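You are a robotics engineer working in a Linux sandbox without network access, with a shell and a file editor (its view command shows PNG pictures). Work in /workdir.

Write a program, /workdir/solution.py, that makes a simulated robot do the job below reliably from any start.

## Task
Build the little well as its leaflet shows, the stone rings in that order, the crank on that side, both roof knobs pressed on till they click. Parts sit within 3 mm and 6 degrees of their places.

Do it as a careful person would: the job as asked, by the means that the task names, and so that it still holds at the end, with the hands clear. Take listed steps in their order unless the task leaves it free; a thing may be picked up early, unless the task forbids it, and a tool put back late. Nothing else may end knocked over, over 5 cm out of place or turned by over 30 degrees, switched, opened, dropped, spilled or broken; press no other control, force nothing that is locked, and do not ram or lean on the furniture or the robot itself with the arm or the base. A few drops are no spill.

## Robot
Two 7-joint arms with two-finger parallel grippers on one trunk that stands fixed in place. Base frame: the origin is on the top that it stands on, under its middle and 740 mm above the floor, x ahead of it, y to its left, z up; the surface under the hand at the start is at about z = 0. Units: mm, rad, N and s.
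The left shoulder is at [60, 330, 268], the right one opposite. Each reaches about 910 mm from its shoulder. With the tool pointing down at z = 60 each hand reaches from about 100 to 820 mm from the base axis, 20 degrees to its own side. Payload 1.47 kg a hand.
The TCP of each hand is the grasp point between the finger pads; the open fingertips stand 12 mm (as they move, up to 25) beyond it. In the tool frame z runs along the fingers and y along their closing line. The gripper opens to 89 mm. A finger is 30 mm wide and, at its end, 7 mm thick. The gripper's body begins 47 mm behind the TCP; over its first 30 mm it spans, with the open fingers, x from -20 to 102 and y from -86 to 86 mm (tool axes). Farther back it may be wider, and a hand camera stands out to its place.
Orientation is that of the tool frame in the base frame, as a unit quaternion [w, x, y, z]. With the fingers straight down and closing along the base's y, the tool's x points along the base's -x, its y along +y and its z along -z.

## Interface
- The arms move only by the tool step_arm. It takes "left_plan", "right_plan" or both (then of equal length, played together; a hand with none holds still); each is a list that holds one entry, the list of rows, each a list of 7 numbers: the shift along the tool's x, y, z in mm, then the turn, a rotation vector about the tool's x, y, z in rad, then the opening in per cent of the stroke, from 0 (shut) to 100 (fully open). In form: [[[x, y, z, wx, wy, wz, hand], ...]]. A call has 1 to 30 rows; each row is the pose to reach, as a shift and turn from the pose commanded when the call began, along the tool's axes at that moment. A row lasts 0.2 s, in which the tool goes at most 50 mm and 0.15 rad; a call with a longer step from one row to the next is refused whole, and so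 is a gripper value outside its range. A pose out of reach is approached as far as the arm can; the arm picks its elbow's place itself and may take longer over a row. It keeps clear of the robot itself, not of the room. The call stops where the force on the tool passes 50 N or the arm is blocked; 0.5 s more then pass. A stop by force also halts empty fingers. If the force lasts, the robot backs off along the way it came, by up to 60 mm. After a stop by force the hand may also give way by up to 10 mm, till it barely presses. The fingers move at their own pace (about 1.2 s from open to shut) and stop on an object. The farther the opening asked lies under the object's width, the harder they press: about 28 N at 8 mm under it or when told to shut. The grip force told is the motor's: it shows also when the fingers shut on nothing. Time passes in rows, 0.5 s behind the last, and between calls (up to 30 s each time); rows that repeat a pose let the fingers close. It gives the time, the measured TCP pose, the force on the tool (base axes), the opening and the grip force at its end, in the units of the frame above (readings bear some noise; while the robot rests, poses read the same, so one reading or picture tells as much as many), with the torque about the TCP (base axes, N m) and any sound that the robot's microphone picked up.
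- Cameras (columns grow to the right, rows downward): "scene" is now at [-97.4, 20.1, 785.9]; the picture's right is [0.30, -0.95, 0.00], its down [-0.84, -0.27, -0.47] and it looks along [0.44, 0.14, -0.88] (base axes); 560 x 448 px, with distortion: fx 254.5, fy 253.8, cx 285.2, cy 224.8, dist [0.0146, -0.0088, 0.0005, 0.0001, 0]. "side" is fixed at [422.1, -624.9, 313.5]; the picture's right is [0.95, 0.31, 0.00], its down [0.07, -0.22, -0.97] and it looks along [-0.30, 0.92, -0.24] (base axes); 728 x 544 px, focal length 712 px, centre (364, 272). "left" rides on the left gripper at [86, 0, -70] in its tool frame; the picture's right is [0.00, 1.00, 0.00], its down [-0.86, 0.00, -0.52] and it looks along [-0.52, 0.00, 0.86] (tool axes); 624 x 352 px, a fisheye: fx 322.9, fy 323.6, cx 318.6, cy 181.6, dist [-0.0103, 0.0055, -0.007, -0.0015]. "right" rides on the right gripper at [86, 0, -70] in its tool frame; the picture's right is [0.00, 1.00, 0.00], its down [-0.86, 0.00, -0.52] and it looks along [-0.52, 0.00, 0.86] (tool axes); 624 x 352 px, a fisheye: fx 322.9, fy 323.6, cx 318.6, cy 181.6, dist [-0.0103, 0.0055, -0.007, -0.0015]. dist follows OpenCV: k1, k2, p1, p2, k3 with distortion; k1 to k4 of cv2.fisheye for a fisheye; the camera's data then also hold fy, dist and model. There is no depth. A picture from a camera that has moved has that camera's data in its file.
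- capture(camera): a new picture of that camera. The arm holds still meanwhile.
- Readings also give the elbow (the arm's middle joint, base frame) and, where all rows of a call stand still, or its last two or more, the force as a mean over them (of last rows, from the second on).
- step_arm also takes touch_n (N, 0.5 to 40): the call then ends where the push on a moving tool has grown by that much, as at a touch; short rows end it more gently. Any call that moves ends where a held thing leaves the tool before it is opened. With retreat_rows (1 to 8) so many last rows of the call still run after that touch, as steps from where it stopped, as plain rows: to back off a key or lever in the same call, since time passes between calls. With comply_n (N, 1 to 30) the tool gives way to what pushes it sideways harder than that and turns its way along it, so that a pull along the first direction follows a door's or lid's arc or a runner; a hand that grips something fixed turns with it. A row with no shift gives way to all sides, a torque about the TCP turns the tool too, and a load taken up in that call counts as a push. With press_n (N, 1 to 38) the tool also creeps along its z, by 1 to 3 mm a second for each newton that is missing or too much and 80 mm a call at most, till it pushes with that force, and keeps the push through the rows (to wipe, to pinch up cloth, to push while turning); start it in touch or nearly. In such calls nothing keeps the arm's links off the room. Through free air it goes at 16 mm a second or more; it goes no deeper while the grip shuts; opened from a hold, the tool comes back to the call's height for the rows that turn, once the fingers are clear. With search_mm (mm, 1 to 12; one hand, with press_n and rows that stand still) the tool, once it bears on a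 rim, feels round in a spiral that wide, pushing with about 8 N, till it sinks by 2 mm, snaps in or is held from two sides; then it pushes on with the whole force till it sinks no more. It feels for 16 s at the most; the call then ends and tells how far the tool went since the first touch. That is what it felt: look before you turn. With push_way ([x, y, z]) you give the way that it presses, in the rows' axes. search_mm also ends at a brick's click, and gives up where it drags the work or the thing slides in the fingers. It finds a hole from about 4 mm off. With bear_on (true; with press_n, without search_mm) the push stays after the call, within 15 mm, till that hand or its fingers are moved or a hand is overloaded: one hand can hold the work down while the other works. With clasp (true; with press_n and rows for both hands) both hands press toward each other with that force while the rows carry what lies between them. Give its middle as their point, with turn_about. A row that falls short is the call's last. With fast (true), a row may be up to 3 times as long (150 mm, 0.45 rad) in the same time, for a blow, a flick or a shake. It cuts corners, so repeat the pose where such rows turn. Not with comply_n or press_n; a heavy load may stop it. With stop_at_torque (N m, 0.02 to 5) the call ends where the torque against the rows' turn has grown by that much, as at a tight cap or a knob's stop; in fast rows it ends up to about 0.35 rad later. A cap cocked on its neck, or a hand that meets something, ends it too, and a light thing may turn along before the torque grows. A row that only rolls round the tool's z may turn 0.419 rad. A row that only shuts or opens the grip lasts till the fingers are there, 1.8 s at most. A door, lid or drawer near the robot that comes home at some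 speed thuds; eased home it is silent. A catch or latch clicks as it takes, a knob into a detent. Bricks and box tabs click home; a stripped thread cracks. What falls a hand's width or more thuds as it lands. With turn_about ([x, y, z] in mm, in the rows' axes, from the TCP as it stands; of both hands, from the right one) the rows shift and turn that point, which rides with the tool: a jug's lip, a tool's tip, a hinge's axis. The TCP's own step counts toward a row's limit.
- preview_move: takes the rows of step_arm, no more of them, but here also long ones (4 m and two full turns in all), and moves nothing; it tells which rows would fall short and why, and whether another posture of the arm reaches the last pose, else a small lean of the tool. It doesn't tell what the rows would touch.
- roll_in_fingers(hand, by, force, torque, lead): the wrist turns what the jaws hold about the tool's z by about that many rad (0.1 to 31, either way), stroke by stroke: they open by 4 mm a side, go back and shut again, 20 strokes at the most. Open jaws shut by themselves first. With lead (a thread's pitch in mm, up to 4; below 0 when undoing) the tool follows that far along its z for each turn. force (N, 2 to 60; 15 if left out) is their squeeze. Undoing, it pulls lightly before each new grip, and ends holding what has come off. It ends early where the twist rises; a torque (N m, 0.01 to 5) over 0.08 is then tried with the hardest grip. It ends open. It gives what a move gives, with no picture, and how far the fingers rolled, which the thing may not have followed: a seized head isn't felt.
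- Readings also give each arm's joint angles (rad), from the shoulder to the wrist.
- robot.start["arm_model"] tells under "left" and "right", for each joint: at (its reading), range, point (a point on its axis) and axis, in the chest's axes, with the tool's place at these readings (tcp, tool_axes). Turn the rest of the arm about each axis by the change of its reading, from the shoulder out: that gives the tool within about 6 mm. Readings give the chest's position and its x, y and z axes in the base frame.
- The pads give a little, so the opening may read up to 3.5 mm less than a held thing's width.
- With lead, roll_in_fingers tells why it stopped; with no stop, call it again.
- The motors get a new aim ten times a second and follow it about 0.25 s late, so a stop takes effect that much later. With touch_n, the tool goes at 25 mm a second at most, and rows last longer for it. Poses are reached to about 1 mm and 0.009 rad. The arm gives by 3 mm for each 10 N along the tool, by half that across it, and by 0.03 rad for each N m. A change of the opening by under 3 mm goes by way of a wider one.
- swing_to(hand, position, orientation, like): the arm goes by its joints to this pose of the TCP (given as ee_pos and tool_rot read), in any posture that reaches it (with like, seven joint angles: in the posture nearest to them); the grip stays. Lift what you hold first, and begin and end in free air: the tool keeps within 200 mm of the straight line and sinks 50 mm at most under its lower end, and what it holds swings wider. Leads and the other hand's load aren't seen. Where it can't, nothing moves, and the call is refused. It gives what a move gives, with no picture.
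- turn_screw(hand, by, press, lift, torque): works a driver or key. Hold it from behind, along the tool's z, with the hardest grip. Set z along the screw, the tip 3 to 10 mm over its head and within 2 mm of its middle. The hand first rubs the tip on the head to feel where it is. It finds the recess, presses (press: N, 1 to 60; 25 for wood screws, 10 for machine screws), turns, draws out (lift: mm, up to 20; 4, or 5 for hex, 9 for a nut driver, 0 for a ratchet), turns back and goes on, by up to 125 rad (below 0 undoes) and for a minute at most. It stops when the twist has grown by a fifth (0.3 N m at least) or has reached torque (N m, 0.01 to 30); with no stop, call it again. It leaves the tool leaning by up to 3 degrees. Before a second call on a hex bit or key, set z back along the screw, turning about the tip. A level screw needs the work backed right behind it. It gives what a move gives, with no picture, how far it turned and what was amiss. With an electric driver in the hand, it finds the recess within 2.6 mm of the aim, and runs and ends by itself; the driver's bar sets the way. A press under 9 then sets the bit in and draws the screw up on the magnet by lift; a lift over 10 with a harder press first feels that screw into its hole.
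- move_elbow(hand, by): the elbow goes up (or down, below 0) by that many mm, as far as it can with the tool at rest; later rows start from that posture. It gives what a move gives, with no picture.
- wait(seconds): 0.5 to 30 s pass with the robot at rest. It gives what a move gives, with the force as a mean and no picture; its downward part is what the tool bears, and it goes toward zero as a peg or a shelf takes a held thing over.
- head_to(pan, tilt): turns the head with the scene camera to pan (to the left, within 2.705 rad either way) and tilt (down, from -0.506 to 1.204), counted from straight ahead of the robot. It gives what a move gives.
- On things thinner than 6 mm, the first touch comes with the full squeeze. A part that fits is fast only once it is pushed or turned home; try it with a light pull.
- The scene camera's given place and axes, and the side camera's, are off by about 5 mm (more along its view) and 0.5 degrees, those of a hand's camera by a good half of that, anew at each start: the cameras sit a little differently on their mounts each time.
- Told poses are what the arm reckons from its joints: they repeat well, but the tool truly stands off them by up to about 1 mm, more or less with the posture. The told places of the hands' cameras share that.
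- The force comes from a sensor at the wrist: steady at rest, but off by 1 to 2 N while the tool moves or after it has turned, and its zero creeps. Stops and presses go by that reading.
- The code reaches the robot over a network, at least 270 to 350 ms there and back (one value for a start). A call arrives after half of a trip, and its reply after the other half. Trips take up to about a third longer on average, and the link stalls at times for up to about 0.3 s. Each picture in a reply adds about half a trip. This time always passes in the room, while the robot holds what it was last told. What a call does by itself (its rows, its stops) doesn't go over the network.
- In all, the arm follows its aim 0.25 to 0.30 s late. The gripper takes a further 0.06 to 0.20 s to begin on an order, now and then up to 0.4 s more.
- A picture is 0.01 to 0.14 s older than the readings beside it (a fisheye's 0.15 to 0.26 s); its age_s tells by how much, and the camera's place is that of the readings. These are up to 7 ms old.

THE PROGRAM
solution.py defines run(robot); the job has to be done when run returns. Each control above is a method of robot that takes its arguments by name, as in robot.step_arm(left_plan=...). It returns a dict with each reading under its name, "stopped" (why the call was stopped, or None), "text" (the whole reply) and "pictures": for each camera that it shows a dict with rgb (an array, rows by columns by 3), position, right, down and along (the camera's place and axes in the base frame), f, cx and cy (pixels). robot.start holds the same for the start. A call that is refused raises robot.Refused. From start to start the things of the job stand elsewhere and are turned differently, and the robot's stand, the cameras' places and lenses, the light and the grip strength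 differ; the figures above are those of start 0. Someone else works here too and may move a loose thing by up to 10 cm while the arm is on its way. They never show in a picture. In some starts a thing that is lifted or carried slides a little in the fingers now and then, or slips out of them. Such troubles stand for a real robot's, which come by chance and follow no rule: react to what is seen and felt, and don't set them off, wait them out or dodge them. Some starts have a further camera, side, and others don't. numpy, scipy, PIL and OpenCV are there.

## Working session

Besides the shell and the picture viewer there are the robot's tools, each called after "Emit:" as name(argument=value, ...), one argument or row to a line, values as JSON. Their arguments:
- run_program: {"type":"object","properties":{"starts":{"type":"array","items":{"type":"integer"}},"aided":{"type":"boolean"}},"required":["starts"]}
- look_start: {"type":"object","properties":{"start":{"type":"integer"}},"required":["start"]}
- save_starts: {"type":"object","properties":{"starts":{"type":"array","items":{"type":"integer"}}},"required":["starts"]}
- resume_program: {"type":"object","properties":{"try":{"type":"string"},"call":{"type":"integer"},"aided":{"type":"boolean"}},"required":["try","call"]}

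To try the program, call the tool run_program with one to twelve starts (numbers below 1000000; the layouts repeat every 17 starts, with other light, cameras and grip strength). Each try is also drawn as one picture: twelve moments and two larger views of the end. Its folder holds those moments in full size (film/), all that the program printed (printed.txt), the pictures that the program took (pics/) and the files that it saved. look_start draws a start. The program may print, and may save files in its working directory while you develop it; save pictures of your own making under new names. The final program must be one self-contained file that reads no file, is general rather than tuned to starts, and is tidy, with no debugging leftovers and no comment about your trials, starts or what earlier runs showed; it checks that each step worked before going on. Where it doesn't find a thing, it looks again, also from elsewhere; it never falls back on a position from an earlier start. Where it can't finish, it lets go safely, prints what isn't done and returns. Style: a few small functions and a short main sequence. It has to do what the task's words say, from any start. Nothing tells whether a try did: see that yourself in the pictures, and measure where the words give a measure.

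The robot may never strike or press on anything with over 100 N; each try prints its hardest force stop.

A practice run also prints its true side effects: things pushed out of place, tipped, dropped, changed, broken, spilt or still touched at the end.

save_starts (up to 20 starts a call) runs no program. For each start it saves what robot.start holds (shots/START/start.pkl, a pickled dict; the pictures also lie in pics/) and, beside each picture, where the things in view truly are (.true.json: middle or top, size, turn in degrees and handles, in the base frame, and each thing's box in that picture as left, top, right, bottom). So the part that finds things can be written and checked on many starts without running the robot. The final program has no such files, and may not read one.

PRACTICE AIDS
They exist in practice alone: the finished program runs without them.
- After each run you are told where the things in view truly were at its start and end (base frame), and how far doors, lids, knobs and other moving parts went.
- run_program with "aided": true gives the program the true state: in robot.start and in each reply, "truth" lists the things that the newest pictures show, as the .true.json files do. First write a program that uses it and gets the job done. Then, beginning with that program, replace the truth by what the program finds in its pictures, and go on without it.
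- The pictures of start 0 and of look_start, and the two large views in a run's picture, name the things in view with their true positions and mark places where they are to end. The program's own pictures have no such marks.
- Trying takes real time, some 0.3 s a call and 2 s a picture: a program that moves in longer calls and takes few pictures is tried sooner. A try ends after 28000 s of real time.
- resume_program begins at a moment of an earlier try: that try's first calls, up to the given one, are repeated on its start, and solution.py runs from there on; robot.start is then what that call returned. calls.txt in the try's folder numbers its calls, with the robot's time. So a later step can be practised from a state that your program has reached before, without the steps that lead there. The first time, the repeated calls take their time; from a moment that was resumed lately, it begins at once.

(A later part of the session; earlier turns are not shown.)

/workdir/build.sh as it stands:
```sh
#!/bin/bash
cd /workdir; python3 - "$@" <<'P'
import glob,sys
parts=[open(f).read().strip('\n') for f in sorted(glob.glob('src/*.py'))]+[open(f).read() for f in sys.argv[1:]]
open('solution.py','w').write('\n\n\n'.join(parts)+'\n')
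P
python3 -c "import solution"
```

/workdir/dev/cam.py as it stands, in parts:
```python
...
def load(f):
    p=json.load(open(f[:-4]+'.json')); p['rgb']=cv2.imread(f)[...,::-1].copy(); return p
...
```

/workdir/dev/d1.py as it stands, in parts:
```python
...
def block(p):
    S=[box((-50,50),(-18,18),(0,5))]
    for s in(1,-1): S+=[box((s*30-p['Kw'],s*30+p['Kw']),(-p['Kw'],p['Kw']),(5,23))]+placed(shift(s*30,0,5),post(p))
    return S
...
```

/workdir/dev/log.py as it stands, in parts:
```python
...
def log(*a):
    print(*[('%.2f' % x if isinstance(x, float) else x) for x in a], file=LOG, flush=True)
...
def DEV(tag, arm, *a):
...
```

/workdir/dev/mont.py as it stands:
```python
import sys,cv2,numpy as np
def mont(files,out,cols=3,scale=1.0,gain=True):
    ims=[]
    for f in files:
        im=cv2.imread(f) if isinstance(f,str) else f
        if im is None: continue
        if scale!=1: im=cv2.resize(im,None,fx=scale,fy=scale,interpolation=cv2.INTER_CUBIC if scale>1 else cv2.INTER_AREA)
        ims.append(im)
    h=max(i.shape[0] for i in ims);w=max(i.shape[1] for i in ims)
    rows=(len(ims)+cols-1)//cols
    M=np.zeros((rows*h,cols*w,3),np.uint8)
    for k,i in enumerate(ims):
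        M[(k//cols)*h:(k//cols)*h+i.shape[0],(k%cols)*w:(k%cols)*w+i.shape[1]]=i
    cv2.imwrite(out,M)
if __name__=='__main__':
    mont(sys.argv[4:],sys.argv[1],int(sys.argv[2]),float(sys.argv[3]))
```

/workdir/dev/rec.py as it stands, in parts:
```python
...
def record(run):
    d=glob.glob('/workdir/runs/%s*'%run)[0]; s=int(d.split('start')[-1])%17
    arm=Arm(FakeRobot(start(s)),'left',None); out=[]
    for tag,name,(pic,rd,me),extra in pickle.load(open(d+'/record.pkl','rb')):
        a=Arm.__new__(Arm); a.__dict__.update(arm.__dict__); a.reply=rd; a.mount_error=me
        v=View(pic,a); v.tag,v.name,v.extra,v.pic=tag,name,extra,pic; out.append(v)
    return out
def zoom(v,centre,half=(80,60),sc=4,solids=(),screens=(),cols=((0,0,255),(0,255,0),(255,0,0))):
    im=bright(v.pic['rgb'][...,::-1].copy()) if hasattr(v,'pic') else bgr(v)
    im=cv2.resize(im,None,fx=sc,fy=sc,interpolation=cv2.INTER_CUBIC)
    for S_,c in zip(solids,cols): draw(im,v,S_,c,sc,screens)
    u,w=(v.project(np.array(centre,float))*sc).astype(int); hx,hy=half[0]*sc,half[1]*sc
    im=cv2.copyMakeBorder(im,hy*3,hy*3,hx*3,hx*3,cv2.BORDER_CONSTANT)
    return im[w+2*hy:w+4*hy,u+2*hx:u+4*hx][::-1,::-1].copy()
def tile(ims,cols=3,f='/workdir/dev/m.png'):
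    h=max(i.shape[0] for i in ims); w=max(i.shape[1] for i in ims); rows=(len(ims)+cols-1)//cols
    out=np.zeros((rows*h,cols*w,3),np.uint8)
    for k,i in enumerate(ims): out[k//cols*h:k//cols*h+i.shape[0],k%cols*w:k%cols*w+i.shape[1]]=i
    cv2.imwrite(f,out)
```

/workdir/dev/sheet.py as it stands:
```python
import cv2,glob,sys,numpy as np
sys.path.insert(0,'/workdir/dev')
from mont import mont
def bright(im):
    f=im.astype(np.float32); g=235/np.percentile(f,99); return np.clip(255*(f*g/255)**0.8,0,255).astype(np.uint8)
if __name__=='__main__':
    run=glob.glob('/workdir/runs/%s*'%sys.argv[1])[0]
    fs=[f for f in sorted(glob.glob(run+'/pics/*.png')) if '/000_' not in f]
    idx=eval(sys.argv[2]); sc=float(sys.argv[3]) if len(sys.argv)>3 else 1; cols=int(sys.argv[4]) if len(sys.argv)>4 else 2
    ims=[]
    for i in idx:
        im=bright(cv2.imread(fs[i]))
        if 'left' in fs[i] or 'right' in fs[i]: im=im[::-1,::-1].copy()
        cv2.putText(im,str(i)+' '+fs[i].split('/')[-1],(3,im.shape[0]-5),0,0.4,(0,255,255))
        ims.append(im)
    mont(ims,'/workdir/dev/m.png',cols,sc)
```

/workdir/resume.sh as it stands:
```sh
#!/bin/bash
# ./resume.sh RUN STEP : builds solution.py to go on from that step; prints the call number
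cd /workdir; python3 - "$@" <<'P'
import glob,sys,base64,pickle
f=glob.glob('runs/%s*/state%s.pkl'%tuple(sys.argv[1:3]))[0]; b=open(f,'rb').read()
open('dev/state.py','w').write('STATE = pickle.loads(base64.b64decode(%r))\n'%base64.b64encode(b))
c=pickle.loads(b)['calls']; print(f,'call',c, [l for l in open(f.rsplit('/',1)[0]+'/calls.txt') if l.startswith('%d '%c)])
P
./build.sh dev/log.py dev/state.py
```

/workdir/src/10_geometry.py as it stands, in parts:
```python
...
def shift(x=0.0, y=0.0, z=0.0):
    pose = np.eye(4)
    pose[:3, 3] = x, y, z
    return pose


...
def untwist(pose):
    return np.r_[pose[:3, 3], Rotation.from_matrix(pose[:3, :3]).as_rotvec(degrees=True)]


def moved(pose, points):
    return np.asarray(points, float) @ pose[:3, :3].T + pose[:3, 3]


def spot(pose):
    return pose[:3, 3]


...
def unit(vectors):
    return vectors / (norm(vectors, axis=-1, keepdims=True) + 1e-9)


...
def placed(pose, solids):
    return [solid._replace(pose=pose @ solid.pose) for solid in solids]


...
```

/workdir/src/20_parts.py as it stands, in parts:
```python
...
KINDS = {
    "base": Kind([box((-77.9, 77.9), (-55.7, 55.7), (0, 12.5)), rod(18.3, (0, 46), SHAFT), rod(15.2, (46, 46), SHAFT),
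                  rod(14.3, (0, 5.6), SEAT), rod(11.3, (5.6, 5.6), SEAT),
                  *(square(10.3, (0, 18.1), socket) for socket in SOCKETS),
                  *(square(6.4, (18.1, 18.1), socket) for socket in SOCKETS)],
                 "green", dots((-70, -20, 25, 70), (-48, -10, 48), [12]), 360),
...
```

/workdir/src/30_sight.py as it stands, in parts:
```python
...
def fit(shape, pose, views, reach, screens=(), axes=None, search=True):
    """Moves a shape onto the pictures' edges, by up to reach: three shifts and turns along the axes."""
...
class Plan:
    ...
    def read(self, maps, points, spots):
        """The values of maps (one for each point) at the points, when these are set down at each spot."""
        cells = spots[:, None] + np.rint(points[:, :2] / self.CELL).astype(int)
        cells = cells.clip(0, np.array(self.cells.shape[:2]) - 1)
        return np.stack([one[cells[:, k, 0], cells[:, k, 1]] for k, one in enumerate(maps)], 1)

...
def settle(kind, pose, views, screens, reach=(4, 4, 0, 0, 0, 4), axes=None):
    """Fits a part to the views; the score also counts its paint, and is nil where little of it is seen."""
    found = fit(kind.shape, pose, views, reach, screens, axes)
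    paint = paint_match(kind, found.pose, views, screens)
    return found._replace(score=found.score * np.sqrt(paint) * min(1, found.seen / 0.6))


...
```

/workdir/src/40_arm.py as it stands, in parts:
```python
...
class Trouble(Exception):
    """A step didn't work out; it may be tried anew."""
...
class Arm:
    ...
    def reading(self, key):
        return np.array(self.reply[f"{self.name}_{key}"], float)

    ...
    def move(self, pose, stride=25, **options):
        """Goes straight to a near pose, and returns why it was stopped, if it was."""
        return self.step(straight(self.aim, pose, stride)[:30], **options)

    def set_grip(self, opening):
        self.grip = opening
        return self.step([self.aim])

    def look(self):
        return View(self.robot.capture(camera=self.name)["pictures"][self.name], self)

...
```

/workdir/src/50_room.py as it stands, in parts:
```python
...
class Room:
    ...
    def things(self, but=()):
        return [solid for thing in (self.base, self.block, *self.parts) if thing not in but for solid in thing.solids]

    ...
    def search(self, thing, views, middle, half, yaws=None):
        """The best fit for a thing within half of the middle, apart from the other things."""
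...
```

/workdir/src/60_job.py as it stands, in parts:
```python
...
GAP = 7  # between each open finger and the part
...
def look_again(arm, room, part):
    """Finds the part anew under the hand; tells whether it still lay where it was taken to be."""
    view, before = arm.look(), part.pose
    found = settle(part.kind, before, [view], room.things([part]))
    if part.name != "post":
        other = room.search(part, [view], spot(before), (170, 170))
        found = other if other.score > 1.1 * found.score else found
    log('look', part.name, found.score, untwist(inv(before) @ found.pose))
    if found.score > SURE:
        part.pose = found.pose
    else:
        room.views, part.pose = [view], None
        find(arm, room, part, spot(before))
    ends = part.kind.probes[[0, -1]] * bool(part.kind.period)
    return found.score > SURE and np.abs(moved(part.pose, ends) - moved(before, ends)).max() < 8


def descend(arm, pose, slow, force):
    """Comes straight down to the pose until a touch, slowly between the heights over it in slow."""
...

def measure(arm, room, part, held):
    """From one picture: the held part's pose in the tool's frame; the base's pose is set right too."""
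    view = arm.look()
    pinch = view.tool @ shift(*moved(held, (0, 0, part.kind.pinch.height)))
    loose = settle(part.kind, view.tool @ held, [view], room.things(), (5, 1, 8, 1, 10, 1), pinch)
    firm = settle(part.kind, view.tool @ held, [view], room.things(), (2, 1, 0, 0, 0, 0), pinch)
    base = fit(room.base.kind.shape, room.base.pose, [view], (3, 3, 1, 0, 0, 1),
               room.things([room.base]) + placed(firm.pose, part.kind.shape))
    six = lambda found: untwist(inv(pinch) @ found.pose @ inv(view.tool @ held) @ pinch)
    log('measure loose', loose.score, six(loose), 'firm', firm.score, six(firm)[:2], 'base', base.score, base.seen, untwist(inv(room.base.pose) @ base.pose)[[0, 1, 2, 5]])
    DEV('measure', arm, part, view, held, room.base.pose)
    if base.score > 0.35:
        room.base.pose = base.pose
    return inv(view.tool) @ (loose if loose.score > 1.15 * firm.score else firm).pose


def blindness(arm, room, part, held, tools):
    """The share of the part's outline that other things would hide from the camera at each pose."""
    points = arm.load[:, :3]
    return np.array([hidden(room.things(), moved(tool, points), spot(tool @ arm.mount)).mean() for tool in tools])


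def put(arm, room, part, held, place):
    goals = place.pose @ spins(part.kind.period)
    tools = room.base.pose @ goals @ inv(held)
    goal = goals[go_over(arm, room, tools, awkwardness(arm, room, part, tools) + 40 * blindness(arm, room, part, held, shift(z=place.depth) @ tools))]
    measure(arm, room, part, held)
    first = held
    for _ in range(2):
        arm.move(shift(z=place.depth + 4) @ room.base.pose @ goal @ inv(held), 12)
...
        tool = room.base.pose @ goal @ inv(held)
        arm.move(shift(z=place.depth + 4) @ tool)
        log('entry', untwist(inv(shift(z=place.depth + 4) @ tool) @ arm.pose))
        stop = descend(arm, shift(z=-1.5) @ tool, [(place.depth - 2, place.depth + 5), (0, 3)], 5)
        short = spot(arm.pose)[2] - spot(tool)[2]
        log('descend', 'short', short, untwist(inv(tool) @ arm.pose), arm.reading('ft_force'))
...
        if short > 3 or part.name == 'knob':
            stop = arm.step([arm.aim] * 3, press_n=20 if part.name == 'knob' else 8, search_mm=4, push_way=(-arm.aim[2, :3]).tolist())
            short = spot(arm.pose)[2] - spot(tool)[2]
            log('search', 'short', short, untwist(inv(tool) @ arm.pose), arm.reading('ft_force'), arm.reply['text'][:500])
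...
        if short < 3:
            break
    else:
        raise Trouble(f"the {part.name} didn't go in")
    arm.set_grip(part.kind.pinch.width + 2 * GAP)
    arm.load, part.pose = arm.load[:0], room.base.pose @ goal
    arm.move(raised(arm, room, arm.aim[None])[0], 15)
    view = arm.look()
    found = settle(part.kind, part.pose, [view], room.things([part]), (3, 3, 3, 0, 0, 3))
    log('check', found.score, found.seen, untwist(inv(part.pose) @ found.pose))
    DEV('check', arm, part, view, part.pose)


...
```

Emit:
run_program(
  starts=[9],
)

```text
start 9: the program crashed; ended at 320 s after 146 calls; force stops 0; side effects: none; picture: runs/013_start9/film.png
truly, at the start (base frame, mm): grey stone ring middle [386.0, -2.0, 6.0], turned 102.0 degrees; cream stone ring middle [121.0, 8.0, 6.0], turned -17.0 degrees; grey stone ring middle [298.0, 19.0, 6.0], turned -71.0 degrees; red stone ring middle [216.0, -83.0, 6.0], turned 117.0 degrees; well post middle [200.0, 313.0, 84.0], turned -178.0 degrees; well post middle [260.0, 315.0, 84.0], turned -178.0 degrees; windlass middle [396.0, 144.0, 6.0], turned -90.0 degrees; tie beam middle [325.0, 239.0, 5.0], turned 89.0 degrees; well roof middle [375.0, 387.0, 18.0], turned -164.0 degrees; toy pail middle [413.0, 267.0, 17.0], turned 82.0 degrees; roof knob middle [138.0, 66.0, 9.0], turned 52.0 degrees; roof knob middle [154.0, -142.0, 9.0], turned -77.0 degrees; well leaflet middle [575.0, 156.0, 133.0], turned -91.0 degrees; post block middle [231.0, 308.0, 12.0], turned 92.0 degrees; burner cap middle [406.0, -235.0, 7.0], turned 90.0 degrees; well base middle [236.0, 150.0, 30.0], turned -90.0 degrees
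truly, at the end (base frame, mm): grey stone ring middle [244.0, 151.0, 20.0], turned 147.0 degrees; cream stone ring middle [244.0, 150.0, 32.0], turned -90.0 degrees; grey stone ring middle [244.0, 150.0, 44.0], turned -41.0 degrees; red stone ring middle [244.0, 150.0, 56.0], turned 164.0 degrees; well post middle [200.0, 313.0, 84.0], turned -178.0 degrees; well post middle [260.0, 315.0, 84.0], turned -178.0 degrees; windlass middle [396.0, 144.0, 6.0], turned -90.0 degrees; tie beam middle [325.0, 239.0, 5.0], turned 89.0 degrees; well roof middle [375.0, 387.0, 18.0], turned -164.0 degrees; toy pail middle [203.0, 196.0, 31.0], turned 90.0 degrees; roof knob middle [138.0, 66.0, 9.0], turned 52.0 degrees; roof knob middle [154.0, -142.0, 9.0], turned -77.0 degrees; well base middle [236.0, 150.0, 30.0], turned -90.0 degrees; burner cap middle [406.0, -235.0, 7.0], turned 90.0 degrees; pan support middle [251.0, -275.0, 25.0], turned 92.0 degrees; well leaflet middle [575.0, 156.0, 133.0], turned -91.0 degrees
Traceback (most recent call last):
  File "solution.py", line 1091, in run
    held = pick(arm, room, part, room.base.pose @ place.pose)
  File "solution.py", line 979, in pick
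    if look_again(arm, room, part):
       ~~~~~~~~~~^^^^^^^^^^^^^^^^^
  File "solution.py", line 958, in look_again
    find(arm, room, part, spot(before))
    ~~~~^^^^^^^^^^^^^^^^^^^^^^^^^^^^^^^
  File "solution.py", line 859, in find
    raise Trouble(f"didn't find the {thing.name}")
<run_path>.Trouble: didn't find the post
```

```bash
cd /workdir && cat runs/013_start9/log.txt | cut -c1-700; cat > dev/u1.py <<'E'
from rec import *
import json
fs=sorted(glob.glob('/workdir/runs/013*/pics/*left.png')); print(len(fs))
E
python3 dev/sheet.py 013 "range(-18,-10)" 0.8 4
```

```text
wall 493 base [235.29 151.08  -0.     0.12   0.22 -89.89] 6
== STEP 0 grey ring clock 44.60 cpu 43.27 call 21
look grey ring 0.48 [-0.31  0.07  0.    0.    0.   -0.06]
down [ 0.01  0.24  0.64 -0.19 -0.17 -0.23] [-0.4  0.1 -0.1]
shut 54.10 [ 0.22  0.47  0.14 -0.22 -0.06  0.1 ] [ 0.1 -0.3  0.2]
lifted None 54.10 [-0.1  0.2 -0.4]
measure loose 0.43 [-0.02 -0.5   0.03 -0.12 -1.37 -0.  ] firm 0.39 [-0.   -0.49] base 0.62 0.58 [0.18 0.62 0.79 0.21]
measure loose 0.40 [ 1.08 -0.84 -0.53 -0.05  0.28  0.  ] firm 0.39 [ 0.7  -0.82] base 0.63 0.57 [-0.45 -0.43 -0.14 -0.06]
entry [ 0.07 -0.68 -0.53 -0.1  -0.03  0.21]
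  STOP step_arm stopped in row 17 (left hand): the force on the tool changed by as much as was asked; the commanded pose now l
descend short -0.97 [ 0.23 -0.41  0.97 -0.1  -0.03  0.21] [-0.2 -0.3  0.3]
check 0.16 0.68 [1.35 1.43 0.7  0.   0.   0.01]
== STEP 1 cream ring clock 104.00 cpu 46.22 call 39
look cream ring 0.50 [-0.34  0.06  0.    0.    0.   -0.04]
down [-0.25 -0.48  0.05 -0.17 -0.01 -0.06] [0.  0.1 0.3]
shut 52.50 [-0.3  -0.34 -0.35 -0.17 -0.01 -0.06] [0.  0.2 0.6]
lifted None 52.50 [-0.3  0.  -0.4]
measure loose 0.37 [-2.49 -0.68  1.97 -0.09 -1.89  0.01] firm 0.30 [-1.26 -0.51] base 0.63 0.60 [ 0.23 -0.52 -0.88 -0.06]
measure loose 0.37 [-1.77 -0.42  1.92 -0.16 -1.83  0.02] firm 0.31 [-0.67 -0.3 ] base 0.66 0.57 [ 0.17  0.04 -0.06 -0.09]
entry [-0.45  0.34 -0.48 -0.06 -0.26 -0.04]
descend short -0.28 [ 0.38  0.03  0.24 -0.12 -0.48 -0.03] [-0.9  0.7  2.9]
check 0.39 0.70 [ 1.73  1.94  2.77  0.    0.   -0.01]
== STEP 2 grey ring clock 133.80 cpu 49.22 call 58
look grey ring 0.51 [ 0.25 -0.39  0.    0.    0.   -0.05]
down [-0.11  0.36 -0.26 -0.16 -0.04 -0.2 ] [ 0.1  0.1 -0.1]
shut 54.10 [ 0.02  0.32 -0.26 -0.    0.   -0.2 ] [-0.1 -0.2  0.1]
lifted None 54.10 [-0.1 -0.3 -0.5]
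measure loose 0.30 [-0.27 -0.32  0.43  0.08 -1.67  0.  ] firm 0.26 [ 0.04 -0.39] base 0.65 0.52 [-0.11 -0.1   0.04  0.02]
measure loose 0.31 [-0.8  -0.55  0.47  0.28 -1.76  0.  ] firm 0.26 [-0.4  -0.53] base 0.64 0.48 [-0.12 -0.36 -0.12  0.01]
entry [ 0.58  0.19  0.26  0.17 -0.07  0.17]
descend short 0.05 [ 0.38 -0.15 -0.04  0.25 -0.21  0.17] [-0.5  0.4  3.6]
check 0.29 0.73 [ 1.29 -2.1   2.26 -0.   -0.   -0.02]
== STEP 3 red ring clock 160.40 cpu 52.12 call 76
look red ring 0.37 [-1.12 -0.36  0.    0.    0.   -0.08]
down [-0.82 -0.29  0.03 -0.   -0.16  0.03] [ 0.1 -0.3 -0.1]
shut 56.40 [-0.72 -0.29 -0.07  0.08 -0.24  0.03] [ 0.1 -0.2  0.2]
lifted None 56.40 [-0.1 -0.1 -0.6]
measure loose 0.26 [ 0.25  0.1   0.76 -0.23 -1.69 -0.  ] firm 0.22 [1.17 0.11] base 0.68 0.41 [ 0.45  0.06 -0.05  0.26]
measure loose 0.27 [ 0.38  0.04  0.09 -0.01 -1.38 -0.  ] firm 0.23 [0.75 0.03] base 0.68 0.40 [-0.17 -0.3   0.11 -0.03]
entry [-0.06  0.44 -0.03 -0.15 -0.05 -0.06]
descend short 0.63 [ 0.95 -0.12 -0.61  0.02 -0.24 -0.06] [-0.1  0.   4.5]
check 0.30 1.00 [ 0.4  -1.72  1.22  0.    0.    0.01]
== STEP 4 pail clock 188.70 cpu 54.84 call 94
look pail 0.42 [-0.45 -2.01  0.    0.    0.   -0.  ]
down [-0.17 -0.14 -0.2   0.07 -0.01 -0.08] [-0.1  0.3 -0.1]
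shut 18.70 [-0.2  -0.04 -0.3   0.07 -0.01 -0.08] [0.1 0.2 0.2]
lifted None 18.70 [-0.3  0.  -0.4]
measure loose 0.46 [-3.98  0.5   4.07  0.31 -1.76 -0.08] firm 0.33 [-1.59  0.31] base 0.75 0.34 [-0.19  1.26  0.32 -0.25]
measure loose 0.43 [-3.05  1.27  2.08  0.29 -2.81 -0.07] firm 0.32 [-1.96  0.92] base 0.71 0.22 [ 0.1  -0.43  0.51  0.01]
entry [ 0.4  -0.22 -0.64  0.08  0.08  0.25]
  STOP step_arm stopped in row 7 (left hand): the force on the tool changed by as much as was asked; the commanded pose now li
descend short 3.93 [-0.68 -0.1  -3.88 -0.01  0.17  0.18] [0.  0.2 0.8]
  STOP step_arm stopped in row 3 (left hand): it sank and bears again, or is held from two sides; the commanded pose is now th
search short -2.07 [-2.6   0.96  2.75  0.11  0.01 -0.16] [ 0.2 -0.3  1.1] clock: 218.0
left_ee_pos: [203.3, 198.4, 52.0]
left_tool_rot: [-0.081, 0.704, -0.701, -0.084]
left_ft_force: [0.2, -0.3, 1.1]
left_mean force: [-0.05, 0.68, 6.94]
left_ft_torque: [-0.05, -0.02, 0.01]
left_gripper_width: 18.7
left_gripper_force: 27.6
left_joint angles: [0.288, -0.597, 0.77, 3.033, 0.375, 0.801, -0.939]
left_elbow: [-78.0, 332.9, 531.9]
right_ee_pos: [329.5, -380.4, 349.5]
right_tool_rot: [0.0, 0.499, 0.866, 0.0]
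right_ft_force: [0.4, -0.5, 0.8]
right_mean force: [0.45, -0.52, 0.7
check 0.49 0.76 [-0.7   0.37 -0.21  0.   -0.   -0.  ]
== STEP 5 post clock 221.70 cpu 57.53 call 114
look post 0.15 [-0.51 -0.71  0.    0.    0.    1.09]
```

View /workdir/dev/m.png

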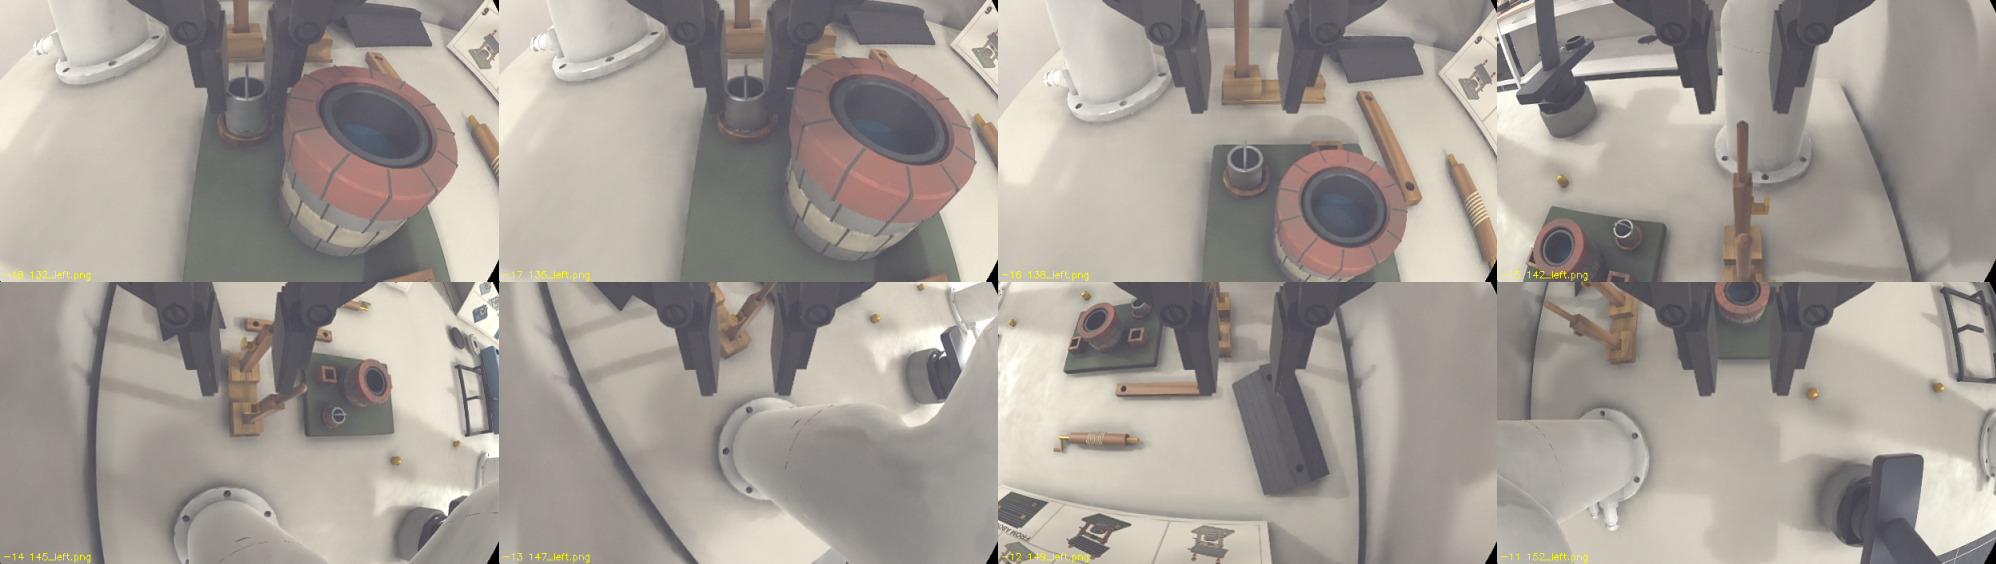

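```bash
cd /workdir && cat > dev/u1.py <<'E'
from rec import *
R=record('013')
for i,v in enumerate(R): print(i,v.tag,v.name,spot(v.tool).round(0),end=' | ')
k=[i for i,v in enumerate(R) if v.name=='pail']
g,m,m2=R[k[0]],R[k[1]],R[k[2]]
sh=KINDS['pail'].shape
R2=record('012'); g2=R2[17]; 
tile([zoom(g,spot(g.extra[0])+(0,0,14),(45,55),7,[placed(g.extra[0],sh)]),zoom(m,moved(m.tool@m.extra[0],(0,0,14)),(45,55),7,[placed(m.tool@m.extra[0],sh)]),zoom(R2[18],moved(R2[18].tool@R2[18].extra[0],(0,0,14)),(45,55),7,[placed(R2[18].tool@R2[18].extra[0],sh)])])
E
cd dev; python3 u1.py
```

```text
0 gripped grey ring [386.  -2.  24.] | 1 measure grey ring [243. 151.  98.] | 2 measure grey ring [244. 150.  89.] | 3 down grey ring [244. 151.  38.] | 4 check grey ring [244. 151.  92.] | 5 gripped cream ring [119.   8.  26.] | 6 measure cream ring [242. 152. 101.] | 7 measure cream ring [241. 152.  90.] | 8 down cream ring [243. 150.  53.] | 9 check cream ring [243. 150.  94.] | 10 gripped grey ring [298.  19.  24.] | 11 measure grey ring [244. 151.  98.] | 12 measure grey ring [243. 151.  88.] | 13 down grey ring [243. 150.  62.] | 14 check grey ring [243. 151.  91.] | 15 gripped red ring [215. -82.  24.] | 16 measure red ring [243. 152.  97.] | 17 measure red ring [242. 151.  87.] | 18 down red ring [243. 151.  74.] | 19 check red ring [242. 152.  90.] | 20 gripped pail [412. 268.  38.] | 21 measure pail [202. 198. 112.] | 22 measure pail [203. 198.  62.] | 23 down pail [204. 195.  58.] | 24 down pail [203. 198.  52.] | 25 check pail [203. 199. 100.] | 
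```

View /workdir/dev/m.png

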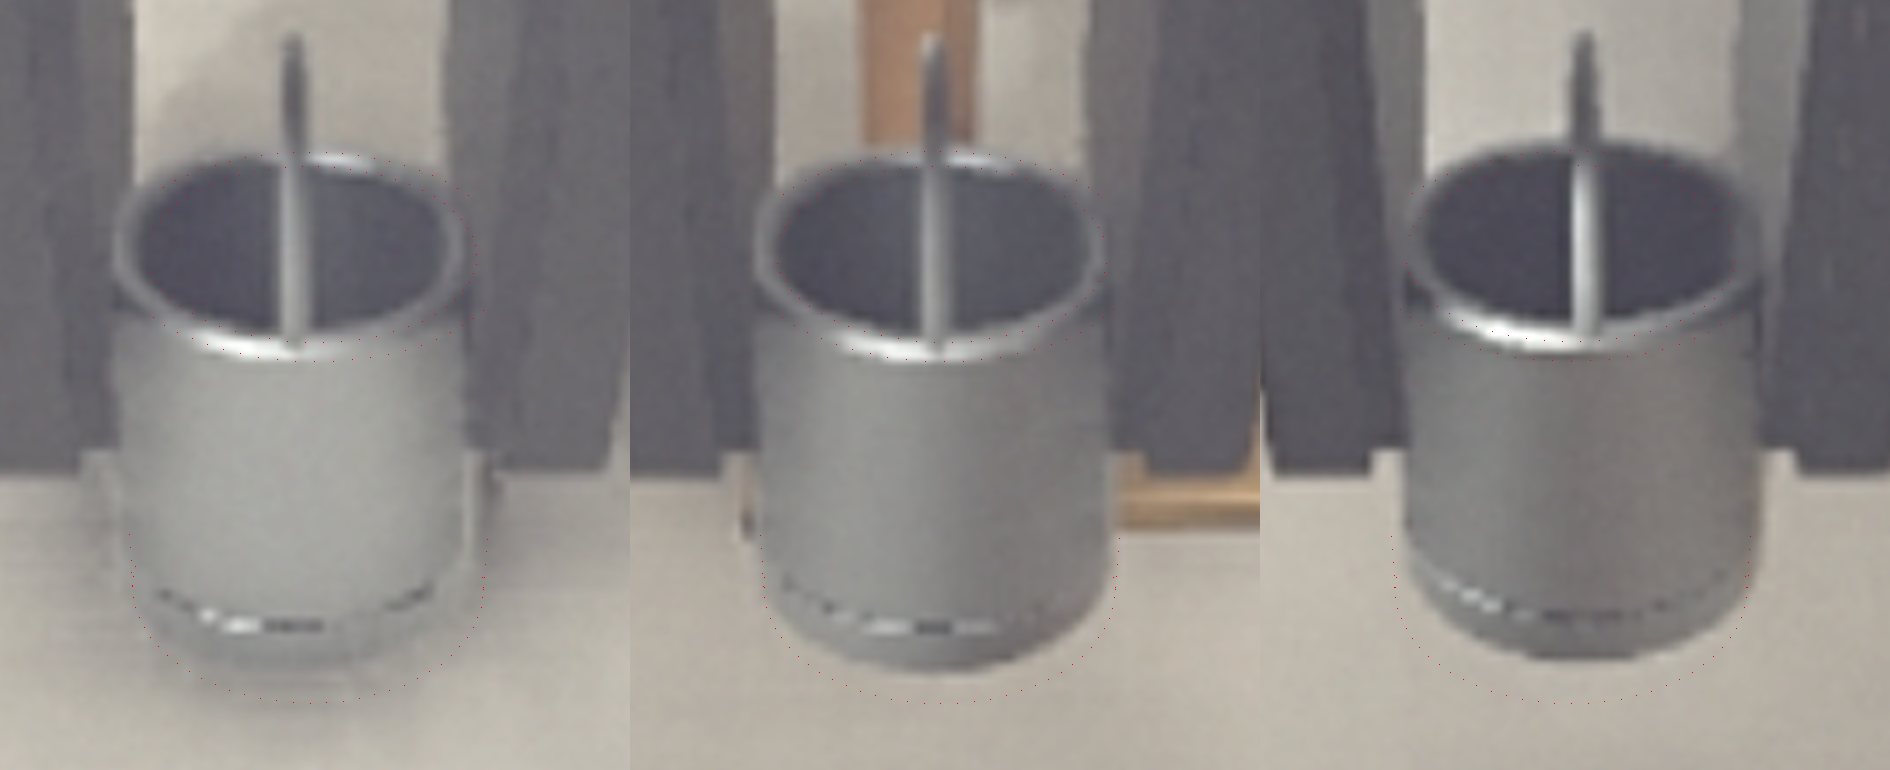

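```bash
cd /workdir && python3 - <<'E'
p='src/60_job.py'; s=open(p).read()
s=s.replace('''    found = settle(part.kind, before, [view], room.things([part]))
    if part.name != "post":
        other = room.search(part, [view], spot(before), (170, 170))
        found = other if other.score > 1.1 * found.score else found
''','''    found = settle(part.kind, before, [view], room.things([part]))
    DEV('hover', arm, part, view, before, found.pose)
    if part.name != "post":
        other = room.search(part, [view], spot(before), (170, 170))
        found = other if other.score > 1.1 * found.score else found
    else:
        whole = fit(room.block.solids + part.solids, np.eye(4), [view], (3, 3, 0, 0, 0, 2), room.things([part, room.block]), before)
        found = whole._replace(pose=whole.pose @ before)
''')
s=s.replace("        held = measure(arm, room, part, first)\n","        seen = measure(arm, room, part, first)\n        held = seen if part.name == 'post' else first\n")
s=s.replace("arm.reply['text'][:500])","arm.reply['stopped'])")
open(p,'w').write(s)
E
./resume.sh 013 5
```

```text
runs/013_start9/state5.pkl call 114 ['114 222.0 s capture\n']
```

Emit:
resume_program(
  try="013_start9",
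  call=114,
)

```text
start 9: the program crashed; ended at 289 s after 26 calls; force stops 0; side effects: wish post0 is still touched; picture: runs/014_start9/film.png
truly, at the start (base frame, mm): grey stone ring middle [386.0, -2.0, 6.0], turned 102.0 degrees; cream stone ring middle [121.0, 8.0, 6.0], turned -17.0 degrees; grey stone ring middle [298.0, 19.0, 6.0], turned -71.0 degrees; red stone ring middle [216.0, -83.0, 6.0], turned 117.0 degrees; well post middle [200.0, 313.0, 84.0], turned -178.0 degrees; well post middle [260.0, 315.0, 84.0], turned -178.0 degrees; windlass middle [396.0, 144.0, 6.0], turned -90.0 degrees; tie beam middle [325.0, 239.0, 5.0], turned 89.0 degrees; well roof middle [375.0, 387.0, 18.0], turned -164.0 degrees; toy pail middle [413.0, 267.0, 17.0], turned 82.0 degrees; roof knob middle [138.0, 66.0, 9.0], turned 52.0 degrees; roof knob middle [154.0, -142.0, 9.0], turned -77.0 degrees; well leaflet middle [575.0, 156.0, 133.0], turned -91.0 degrees; post block middle [231.0, 308.0, 12.0], turned 92.0 degrees; burner cap middle [406.0, -235.0, 7.0], turned 90.0 degrees; well base middle [236.0, 150.0, 30.0], turned -90.0 degrees
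truly, at the end (base frame, mm): grey stone ring middle [244.0, 151.0, 20.0], turned 147.0 degrees; cream stone ring middle [245.0, 150.0, 32.0], turned -90.0 degrees; grey stone ring middle [244.0, 150.0, 44.0], turned -41.0 degrees; red stone ring middle [244.0, 150.0, 56.0], turned 164.0 degrees; well post middle [250.0, 97.0, 110.0], turned -90.0 degrees; well post middle [260.0, 315.0, 84.0], turned -178.0 degrees; windlass middle [396.0, 144.0, 6.0], turned -90.0 degrees; tie beam middle [325.0, 239.0, 5.0], turned 89.0 degrees; well roof middle [375.0, 387.0, 18.0], turned -164.0 degrees; toy pail middle [203.0, 196.0, 31.0], turned 90.0 degrees; roof knob middle [138.0, 66.0, 9.0], turned 52.0 degrees; roof knob middle [154.0, -142.0, 9.0], turned -77.0 degrees; well base middle [236.0, 150.0, 30.0], turned -90.0 degrees; post block middle [230.0, 308.0, 12.0], turned 92.0 degrees; well leaflet middle [575.0, 156.0, 133.0], turned -91.0 degrees; gas ring middle [296.0, -490.0, 42.0], turned -90.0 degrees
Traceback (most recent call last):
  File "solution.py", line 1097, in run
    put(arm, room, part, held, place)
    ~~~^^^^^^^^^^^^^^^^^^^^^^^^^^^^^^
  File "solution.py", line 1058, in put
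    raise Trouble(f"the {part.name} didn't go in")
<run_path>.Trouble: the post didn't go in
```

```bash
cd /workdir && cat runs/014_start9/log.txt | cut -c1-300; cat > dev/u1.py <<'E'
from rec import *
R=record('014')
for i,v in enumerate(R): print(i,v.tag,v.name,spot(v.tool).round(1),end=' | ')
sh=KINDS['post'].shape; B=KINDS['base'].shape
ims=[zoom(R[1],moved(R[1].extra[0],(0,0,60)),(100,130),2,[placed(R[1].extra[0],sh)]),zoom(R[2],moved(R[2].tool@R[2].extra[0],(0,0,60)),(100,130),2,[placed(R[2].tool@R[2].extra[0],sh)])]
for v in R[3:9]:
    ims.append(zoom(v,moved(v.tool@v.extra[0],(0,0,3)),(25,32),8,[placed(v.tool@v.extra[0],sh),placed(v.extra[1],B)]))
tile(ims,4)
E
cd dev; python3 u1.py
```

```text
== STEP 5 post clock 222.00 cpu 0.46 call 114
look post 0.57 [-0.56 -0.66  0.    0.    0.   -0.12]
down [-0.38 -0.15 -0.42  0.3  -0.09 -0.23] [-0.3 -0.1  0.1]
shut 12.00 [-0.38 -0.15 -0.42  0.19  0.02 -0.22] [-0.1 -0.2  0. ]
lifted None 12.00 [ 0.3  0.1 -0.2]
measure loose 0.19 [ 1.46 -0.68 -3.01 -0.24 -1.9   0.01] firm 0.17 [-0.8  -0.57] base 0.75 0.27 [-0.83  0.27  0.08 -0.13]
measure loose 0.16 [ 1.3  -0.47 -2.9  -0.34 -1.78  0.03] firm 0.13 [-0.88 -0.31] base 0.74 0.22 [-0.07  0.03  0.15 -0.  ]
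entry [-0.27  0.25 -0.06  0.05  0.02 -0.25]
  STOP step_arm stopped in row 5 (left hand): the force on the tool changed by as much as was asked; the commanded pose now li
descend short 20.22 [ -5.42   0.51 -19.49  -0.11   0.02  -0.23] [0.1 0.2 0.6]
search short 17.22 [ -4.98  -1.87 -16.49  -1.17  -0.64  -0.84] [ 1.6 -2.1  7.6] None
measure loose 0.16 [ 0.78 -0.52 -5.69 -0.58 -1.4  -0.12] firm 0.10 [ 0.31 -0.31] base 0.78 0.21 [ 0.16 -0.04 -0.08 -0.08]
entry [-0.21 -0.38  1.09 -0.05 -0.    0.16]
  STOP step_arm stopped in row 3 (left hand): the force on the tool changed by as much as was asked; the commanded pose now li
descend short 20.00 [ -5.81   0.   -19.16  -0.05  -0.     0.16] [-0.3  0.   0.8]
search short 18.40 [ -5.8   -0.28 -17.51  -0.65  -0.56  -0.09] [ 0.4 -1.9  8.3] None
0 hover post [196.5 307.3 197.1] | 1 gripped post [196.8 308.1 125.6] | 2 measure post [255.8  95.6 194.2] | 3 measure post [255.1  96.2 156.7] | 4 down post [256.8  93.2 152.2] | 5 down post [254.4  92.9 149.2] | 6 measure post [254.3  97.  149.5] | 7 down post [256.3  92.6 149.1] | 8 down post [256.   92.2 147.5] | 
```

View /workdir/dev/m.png

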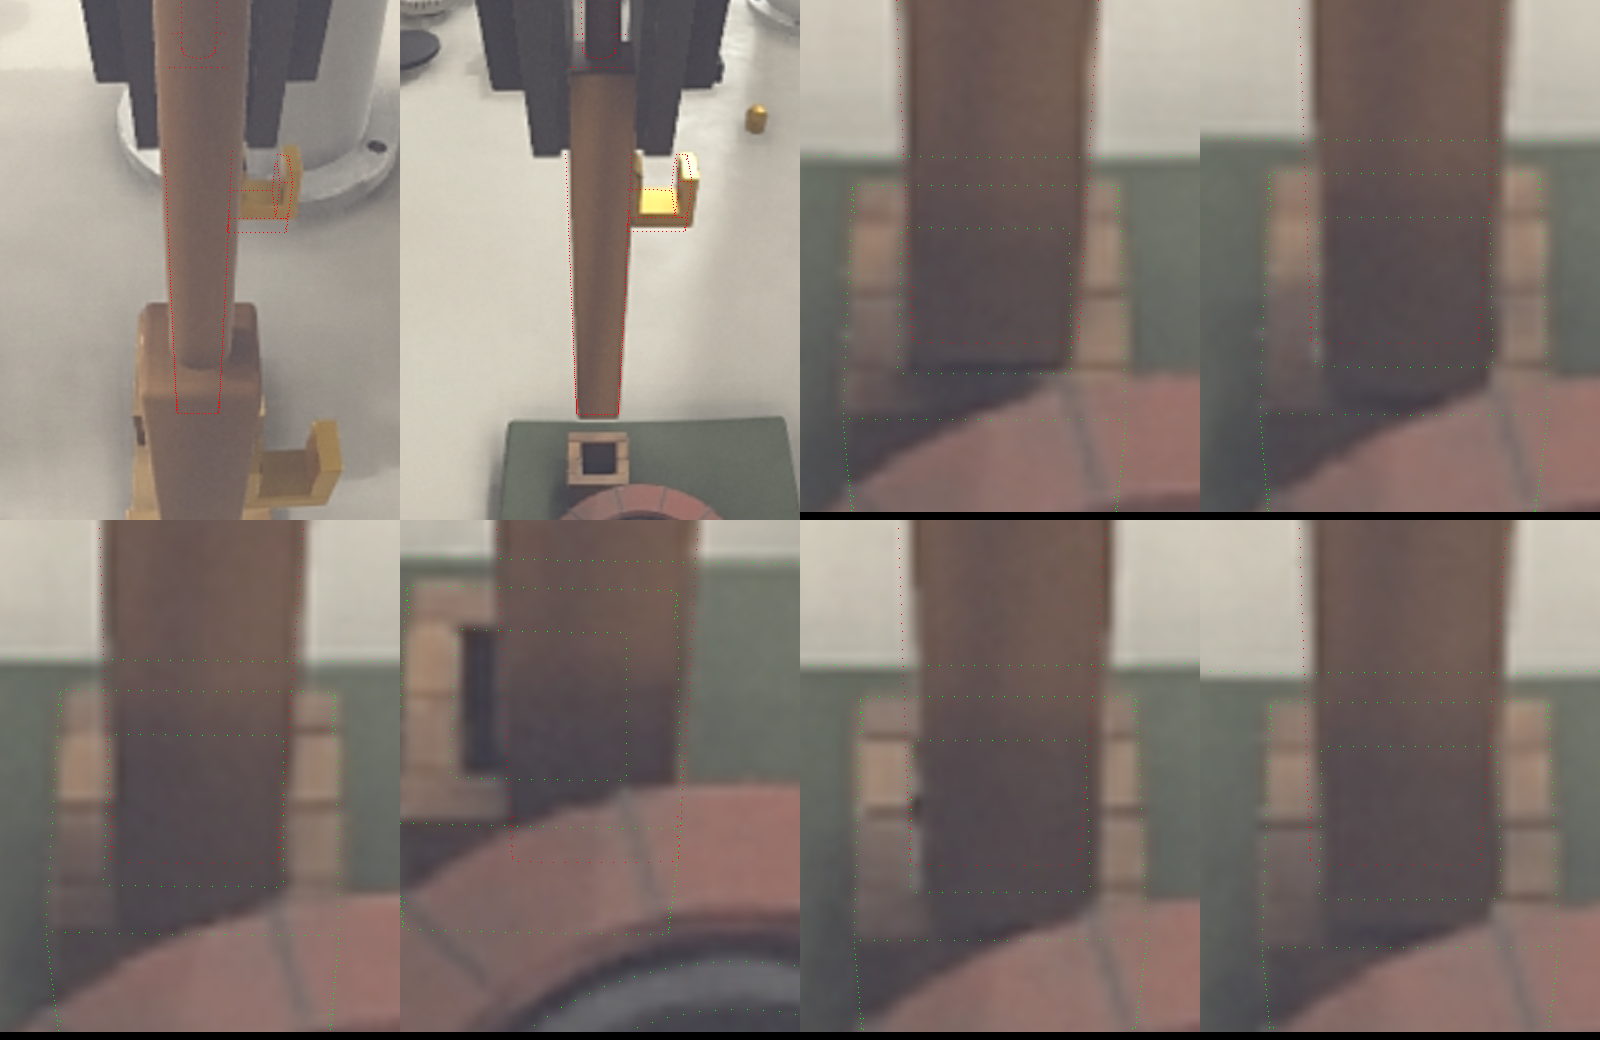

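```bash
cd /workdir && python3 - <<'E'
p='src/60_job.py'; s=open(p).read()
a=s.index('def measure('); b=s.index('def blindness(')
s=s[:a]+'''def measure(arm, room, part, held):
    """From one picture: the held part's pose in the tool's frame; the base's pose is set right too."""
    view = arm.look()
    pinch = view.tool @ shift(*moved(held, (0, 0, part.kind.pinch.height)))
    loose = fit(part.kind.shape, view.tool @ held, [view], (5, 1, 8, 1, 10, 1), room.things(), pinch)
    firm = fit(part.kind.shape, view.tool @ held, [view], (1.5, 1.5, 0.3, 1, 1.5, 0.5), room.things(), pinch, False)
    base = fit(room.base.kind.shape, room.base.pose, [view], (3, 3, 1, 0, 0, 1),
               room.things([room.base]) + placed(firm.pose, part.kind.shape))
    six = lambda found: untwist(inv(pinch) @ found.pose @ inv(view.tool @ held) @ pinch)
    log('measure loose', loose.score, six(loose), 'firm', firm.score, six(firm), 'foot', spot(inv(view.tool) @ firm.pose) - spot(held), 'base', base.score, base.seen, untwist(inv(room.base.pose) @ base.pose)[[0, 1, 2, 5]])
    DEV('measure', arm, part, view, held, base.pose)
    if base.score > 0.35:
        room.base.pose = base.pose
    return inv(view.tool) @ firm.pose


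def home_in(arm, tool, held):
    """Brings the held part's foot to where it is at this pose of the tool, making up for the arm's slack."""
    aim = tool
    for _ in range(4):
        arm.move(aim, 12)
        miss = spot(tool @ held) - spot(arm.pose @ held)
        log('  miss', miss)
        if norm(miss[:2]) < 0.25:
            break
        aim = shift(*0.8 * miss[:2]) @ aim


'''+s[b:]
a=s.index('    measure(arm, room, part, held)\n    first'); b=s.index('    arm.set_grip(part.kind.pinch.width + 2 * GAP)\n    arm.load, part.pose = arm.load[:0]')
s=s[:a]+'''    held = measure(arm, room, part, held)
    arm.move(shift(z=place.depth + 15) @ room.base.pose @ goal @ inv(held), 12)
    held = measure(arm, room, part, held)
    tool = room.base.pose @ goal @ inv(held)
    ahead = unit(tool[:3, 0] * (1, 1, 0))
    for off in (0, 0.7, -0.7, 1.4, -1.4, 2.1, -2.1):
        home_in(arm, shift(*off * ahead) @ shift(z=place.depth + 3) @ tool, held)
        stop = descend(arm, shift(z=spot(tool)[2] - 1.5 - spot(arm.aim)[2]) @ arm.aim, [(place.depth - 2, place.depth + 5), (0, 3)], 5)
        short = spot(arm.pose)[2] - spot(tool)[2]
        log('descend', off, 'short', short, 'foot', spot(arm.pose @ held) - spot(tool @ held), arm.reading('ft_force'))
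        DEV('down', arm, part, arm.look(), held, room.base.pose)
        if short < 3:
            break
    else:
        raise Trouble(f"the {part.name} didn't go in")
'''+s[b:]
open(p,'w').write(s)
E
./resume.sh 013 5
```

```text
runs/013_start9/state5.pkl call 114 ['114 222.0 s capture\n']
```

Emit:
resume_program(
  try="013_start9",
  call=114,
)

```text
start 9: the program crashed; ended at 387 s after 122 calls; force stops 0; side effects: wish beam is still touched; picture: runs/015_start9/film.png
truly, at the start (base frame, mm): grey stone ring middle [386.0, -2.0, 6.0], turned 102.0 degrees; cream stone ring middle [121.0, 8.0, 6.0], turned -17.0 degrees; grey stone ring middle [298.0, 19.0, 6.0], turned -71.0 degrees; red stone ring middle [216.0, -83.0, 6.0], turned 117.0 degrees; well post middle [200.0, 313.0, 84.0], turned -178.0 degrees; well post middle [260.0, 315.0, 84.0], turned -178.0 degrees; windlass middle [396.0, 144.0, 6.0], turned -90.0 degrees; tie beam middle [325.0, 239.0, 5.0], turned 89.0 degrees; well roof middle [375.0, 387.0, 18.0], turned -164.0 degrees; toy pail middle [413.0, 267.0, 17.0], turned 82.0 degrees; roof knob middle [138.0, 66.0, 9.0], turned 52.0 degrees; roof knob middle [154.0, -142.0, 9.0], turned -77.0 degrees; well leaflet middle [575.0, 156.0, 133.0], turned -91.0 degrees; post block middle [231.0, 308.0, 12.0], turned 92.0 degrees; burner cap middle [406.0, -235.0, 7.0], turned 90.0 degrees; well base middle [236.0, 150.0, 30.0], turned -90.0 degrees
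truly, at the end (base frame, mm): grey stone ring middle [244.0, 151.0, 20.0], turned 147.0 degrees; cream stone ring middle [244.0, 150.0, 32.0], turned -90.0 degrees; grey stone ring middle [244.0, 150.0, 44.0], turned -41.0 degrees; red stone ring middle [244.0, 150.0, 56.0], turned 164.0 degrees; well post middle [248.0, 98.0, 92.0], turned -90.0 degrees; well post middle [247.0, 202.0, 92.0], turned -90.0 degrees; windlass middle [248.0, 138.0, 94.0], turned -89.0 degrees; tie beam middle [257.0, 148.0, 176.0], turned 90.0 degrees; well roof middle [375.0, 387.0, 18.0], turned -164.0 degrees; toy pail middle [203.0, 196.0, 31.0], turned 90.0 degrees; roof knob middle [138.0, 66.0, 9.0], turned 52.0 degrees; roof knob middle [154.0, -142.0, 9.0], turned -77.0 degrees; well base middle [236.0, 150.0, 30.0], turned -90.0 degrees; post block middle [231.0, 308.0, 12.0], turned 92.0 degrees; well leaflet middle [575.0, 156.0, 133.0], turned -91.0 degrees; gas ring middle [296.0, -490.0, 42.0], turned -90.0 degrees
Traceback (most recent call last):
  File "solution.py", line 1102, in run
    put(arm, room, part, held, place)
    ~~~^^^^^^^^^^^^^^^^^^^^^^^^^^^^^^
  File "solution.py", line 1063, in put
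    raise Trouble(f"the {part.name} didn't go in")
<run_path>.Trouble: the beam didn't go in
```

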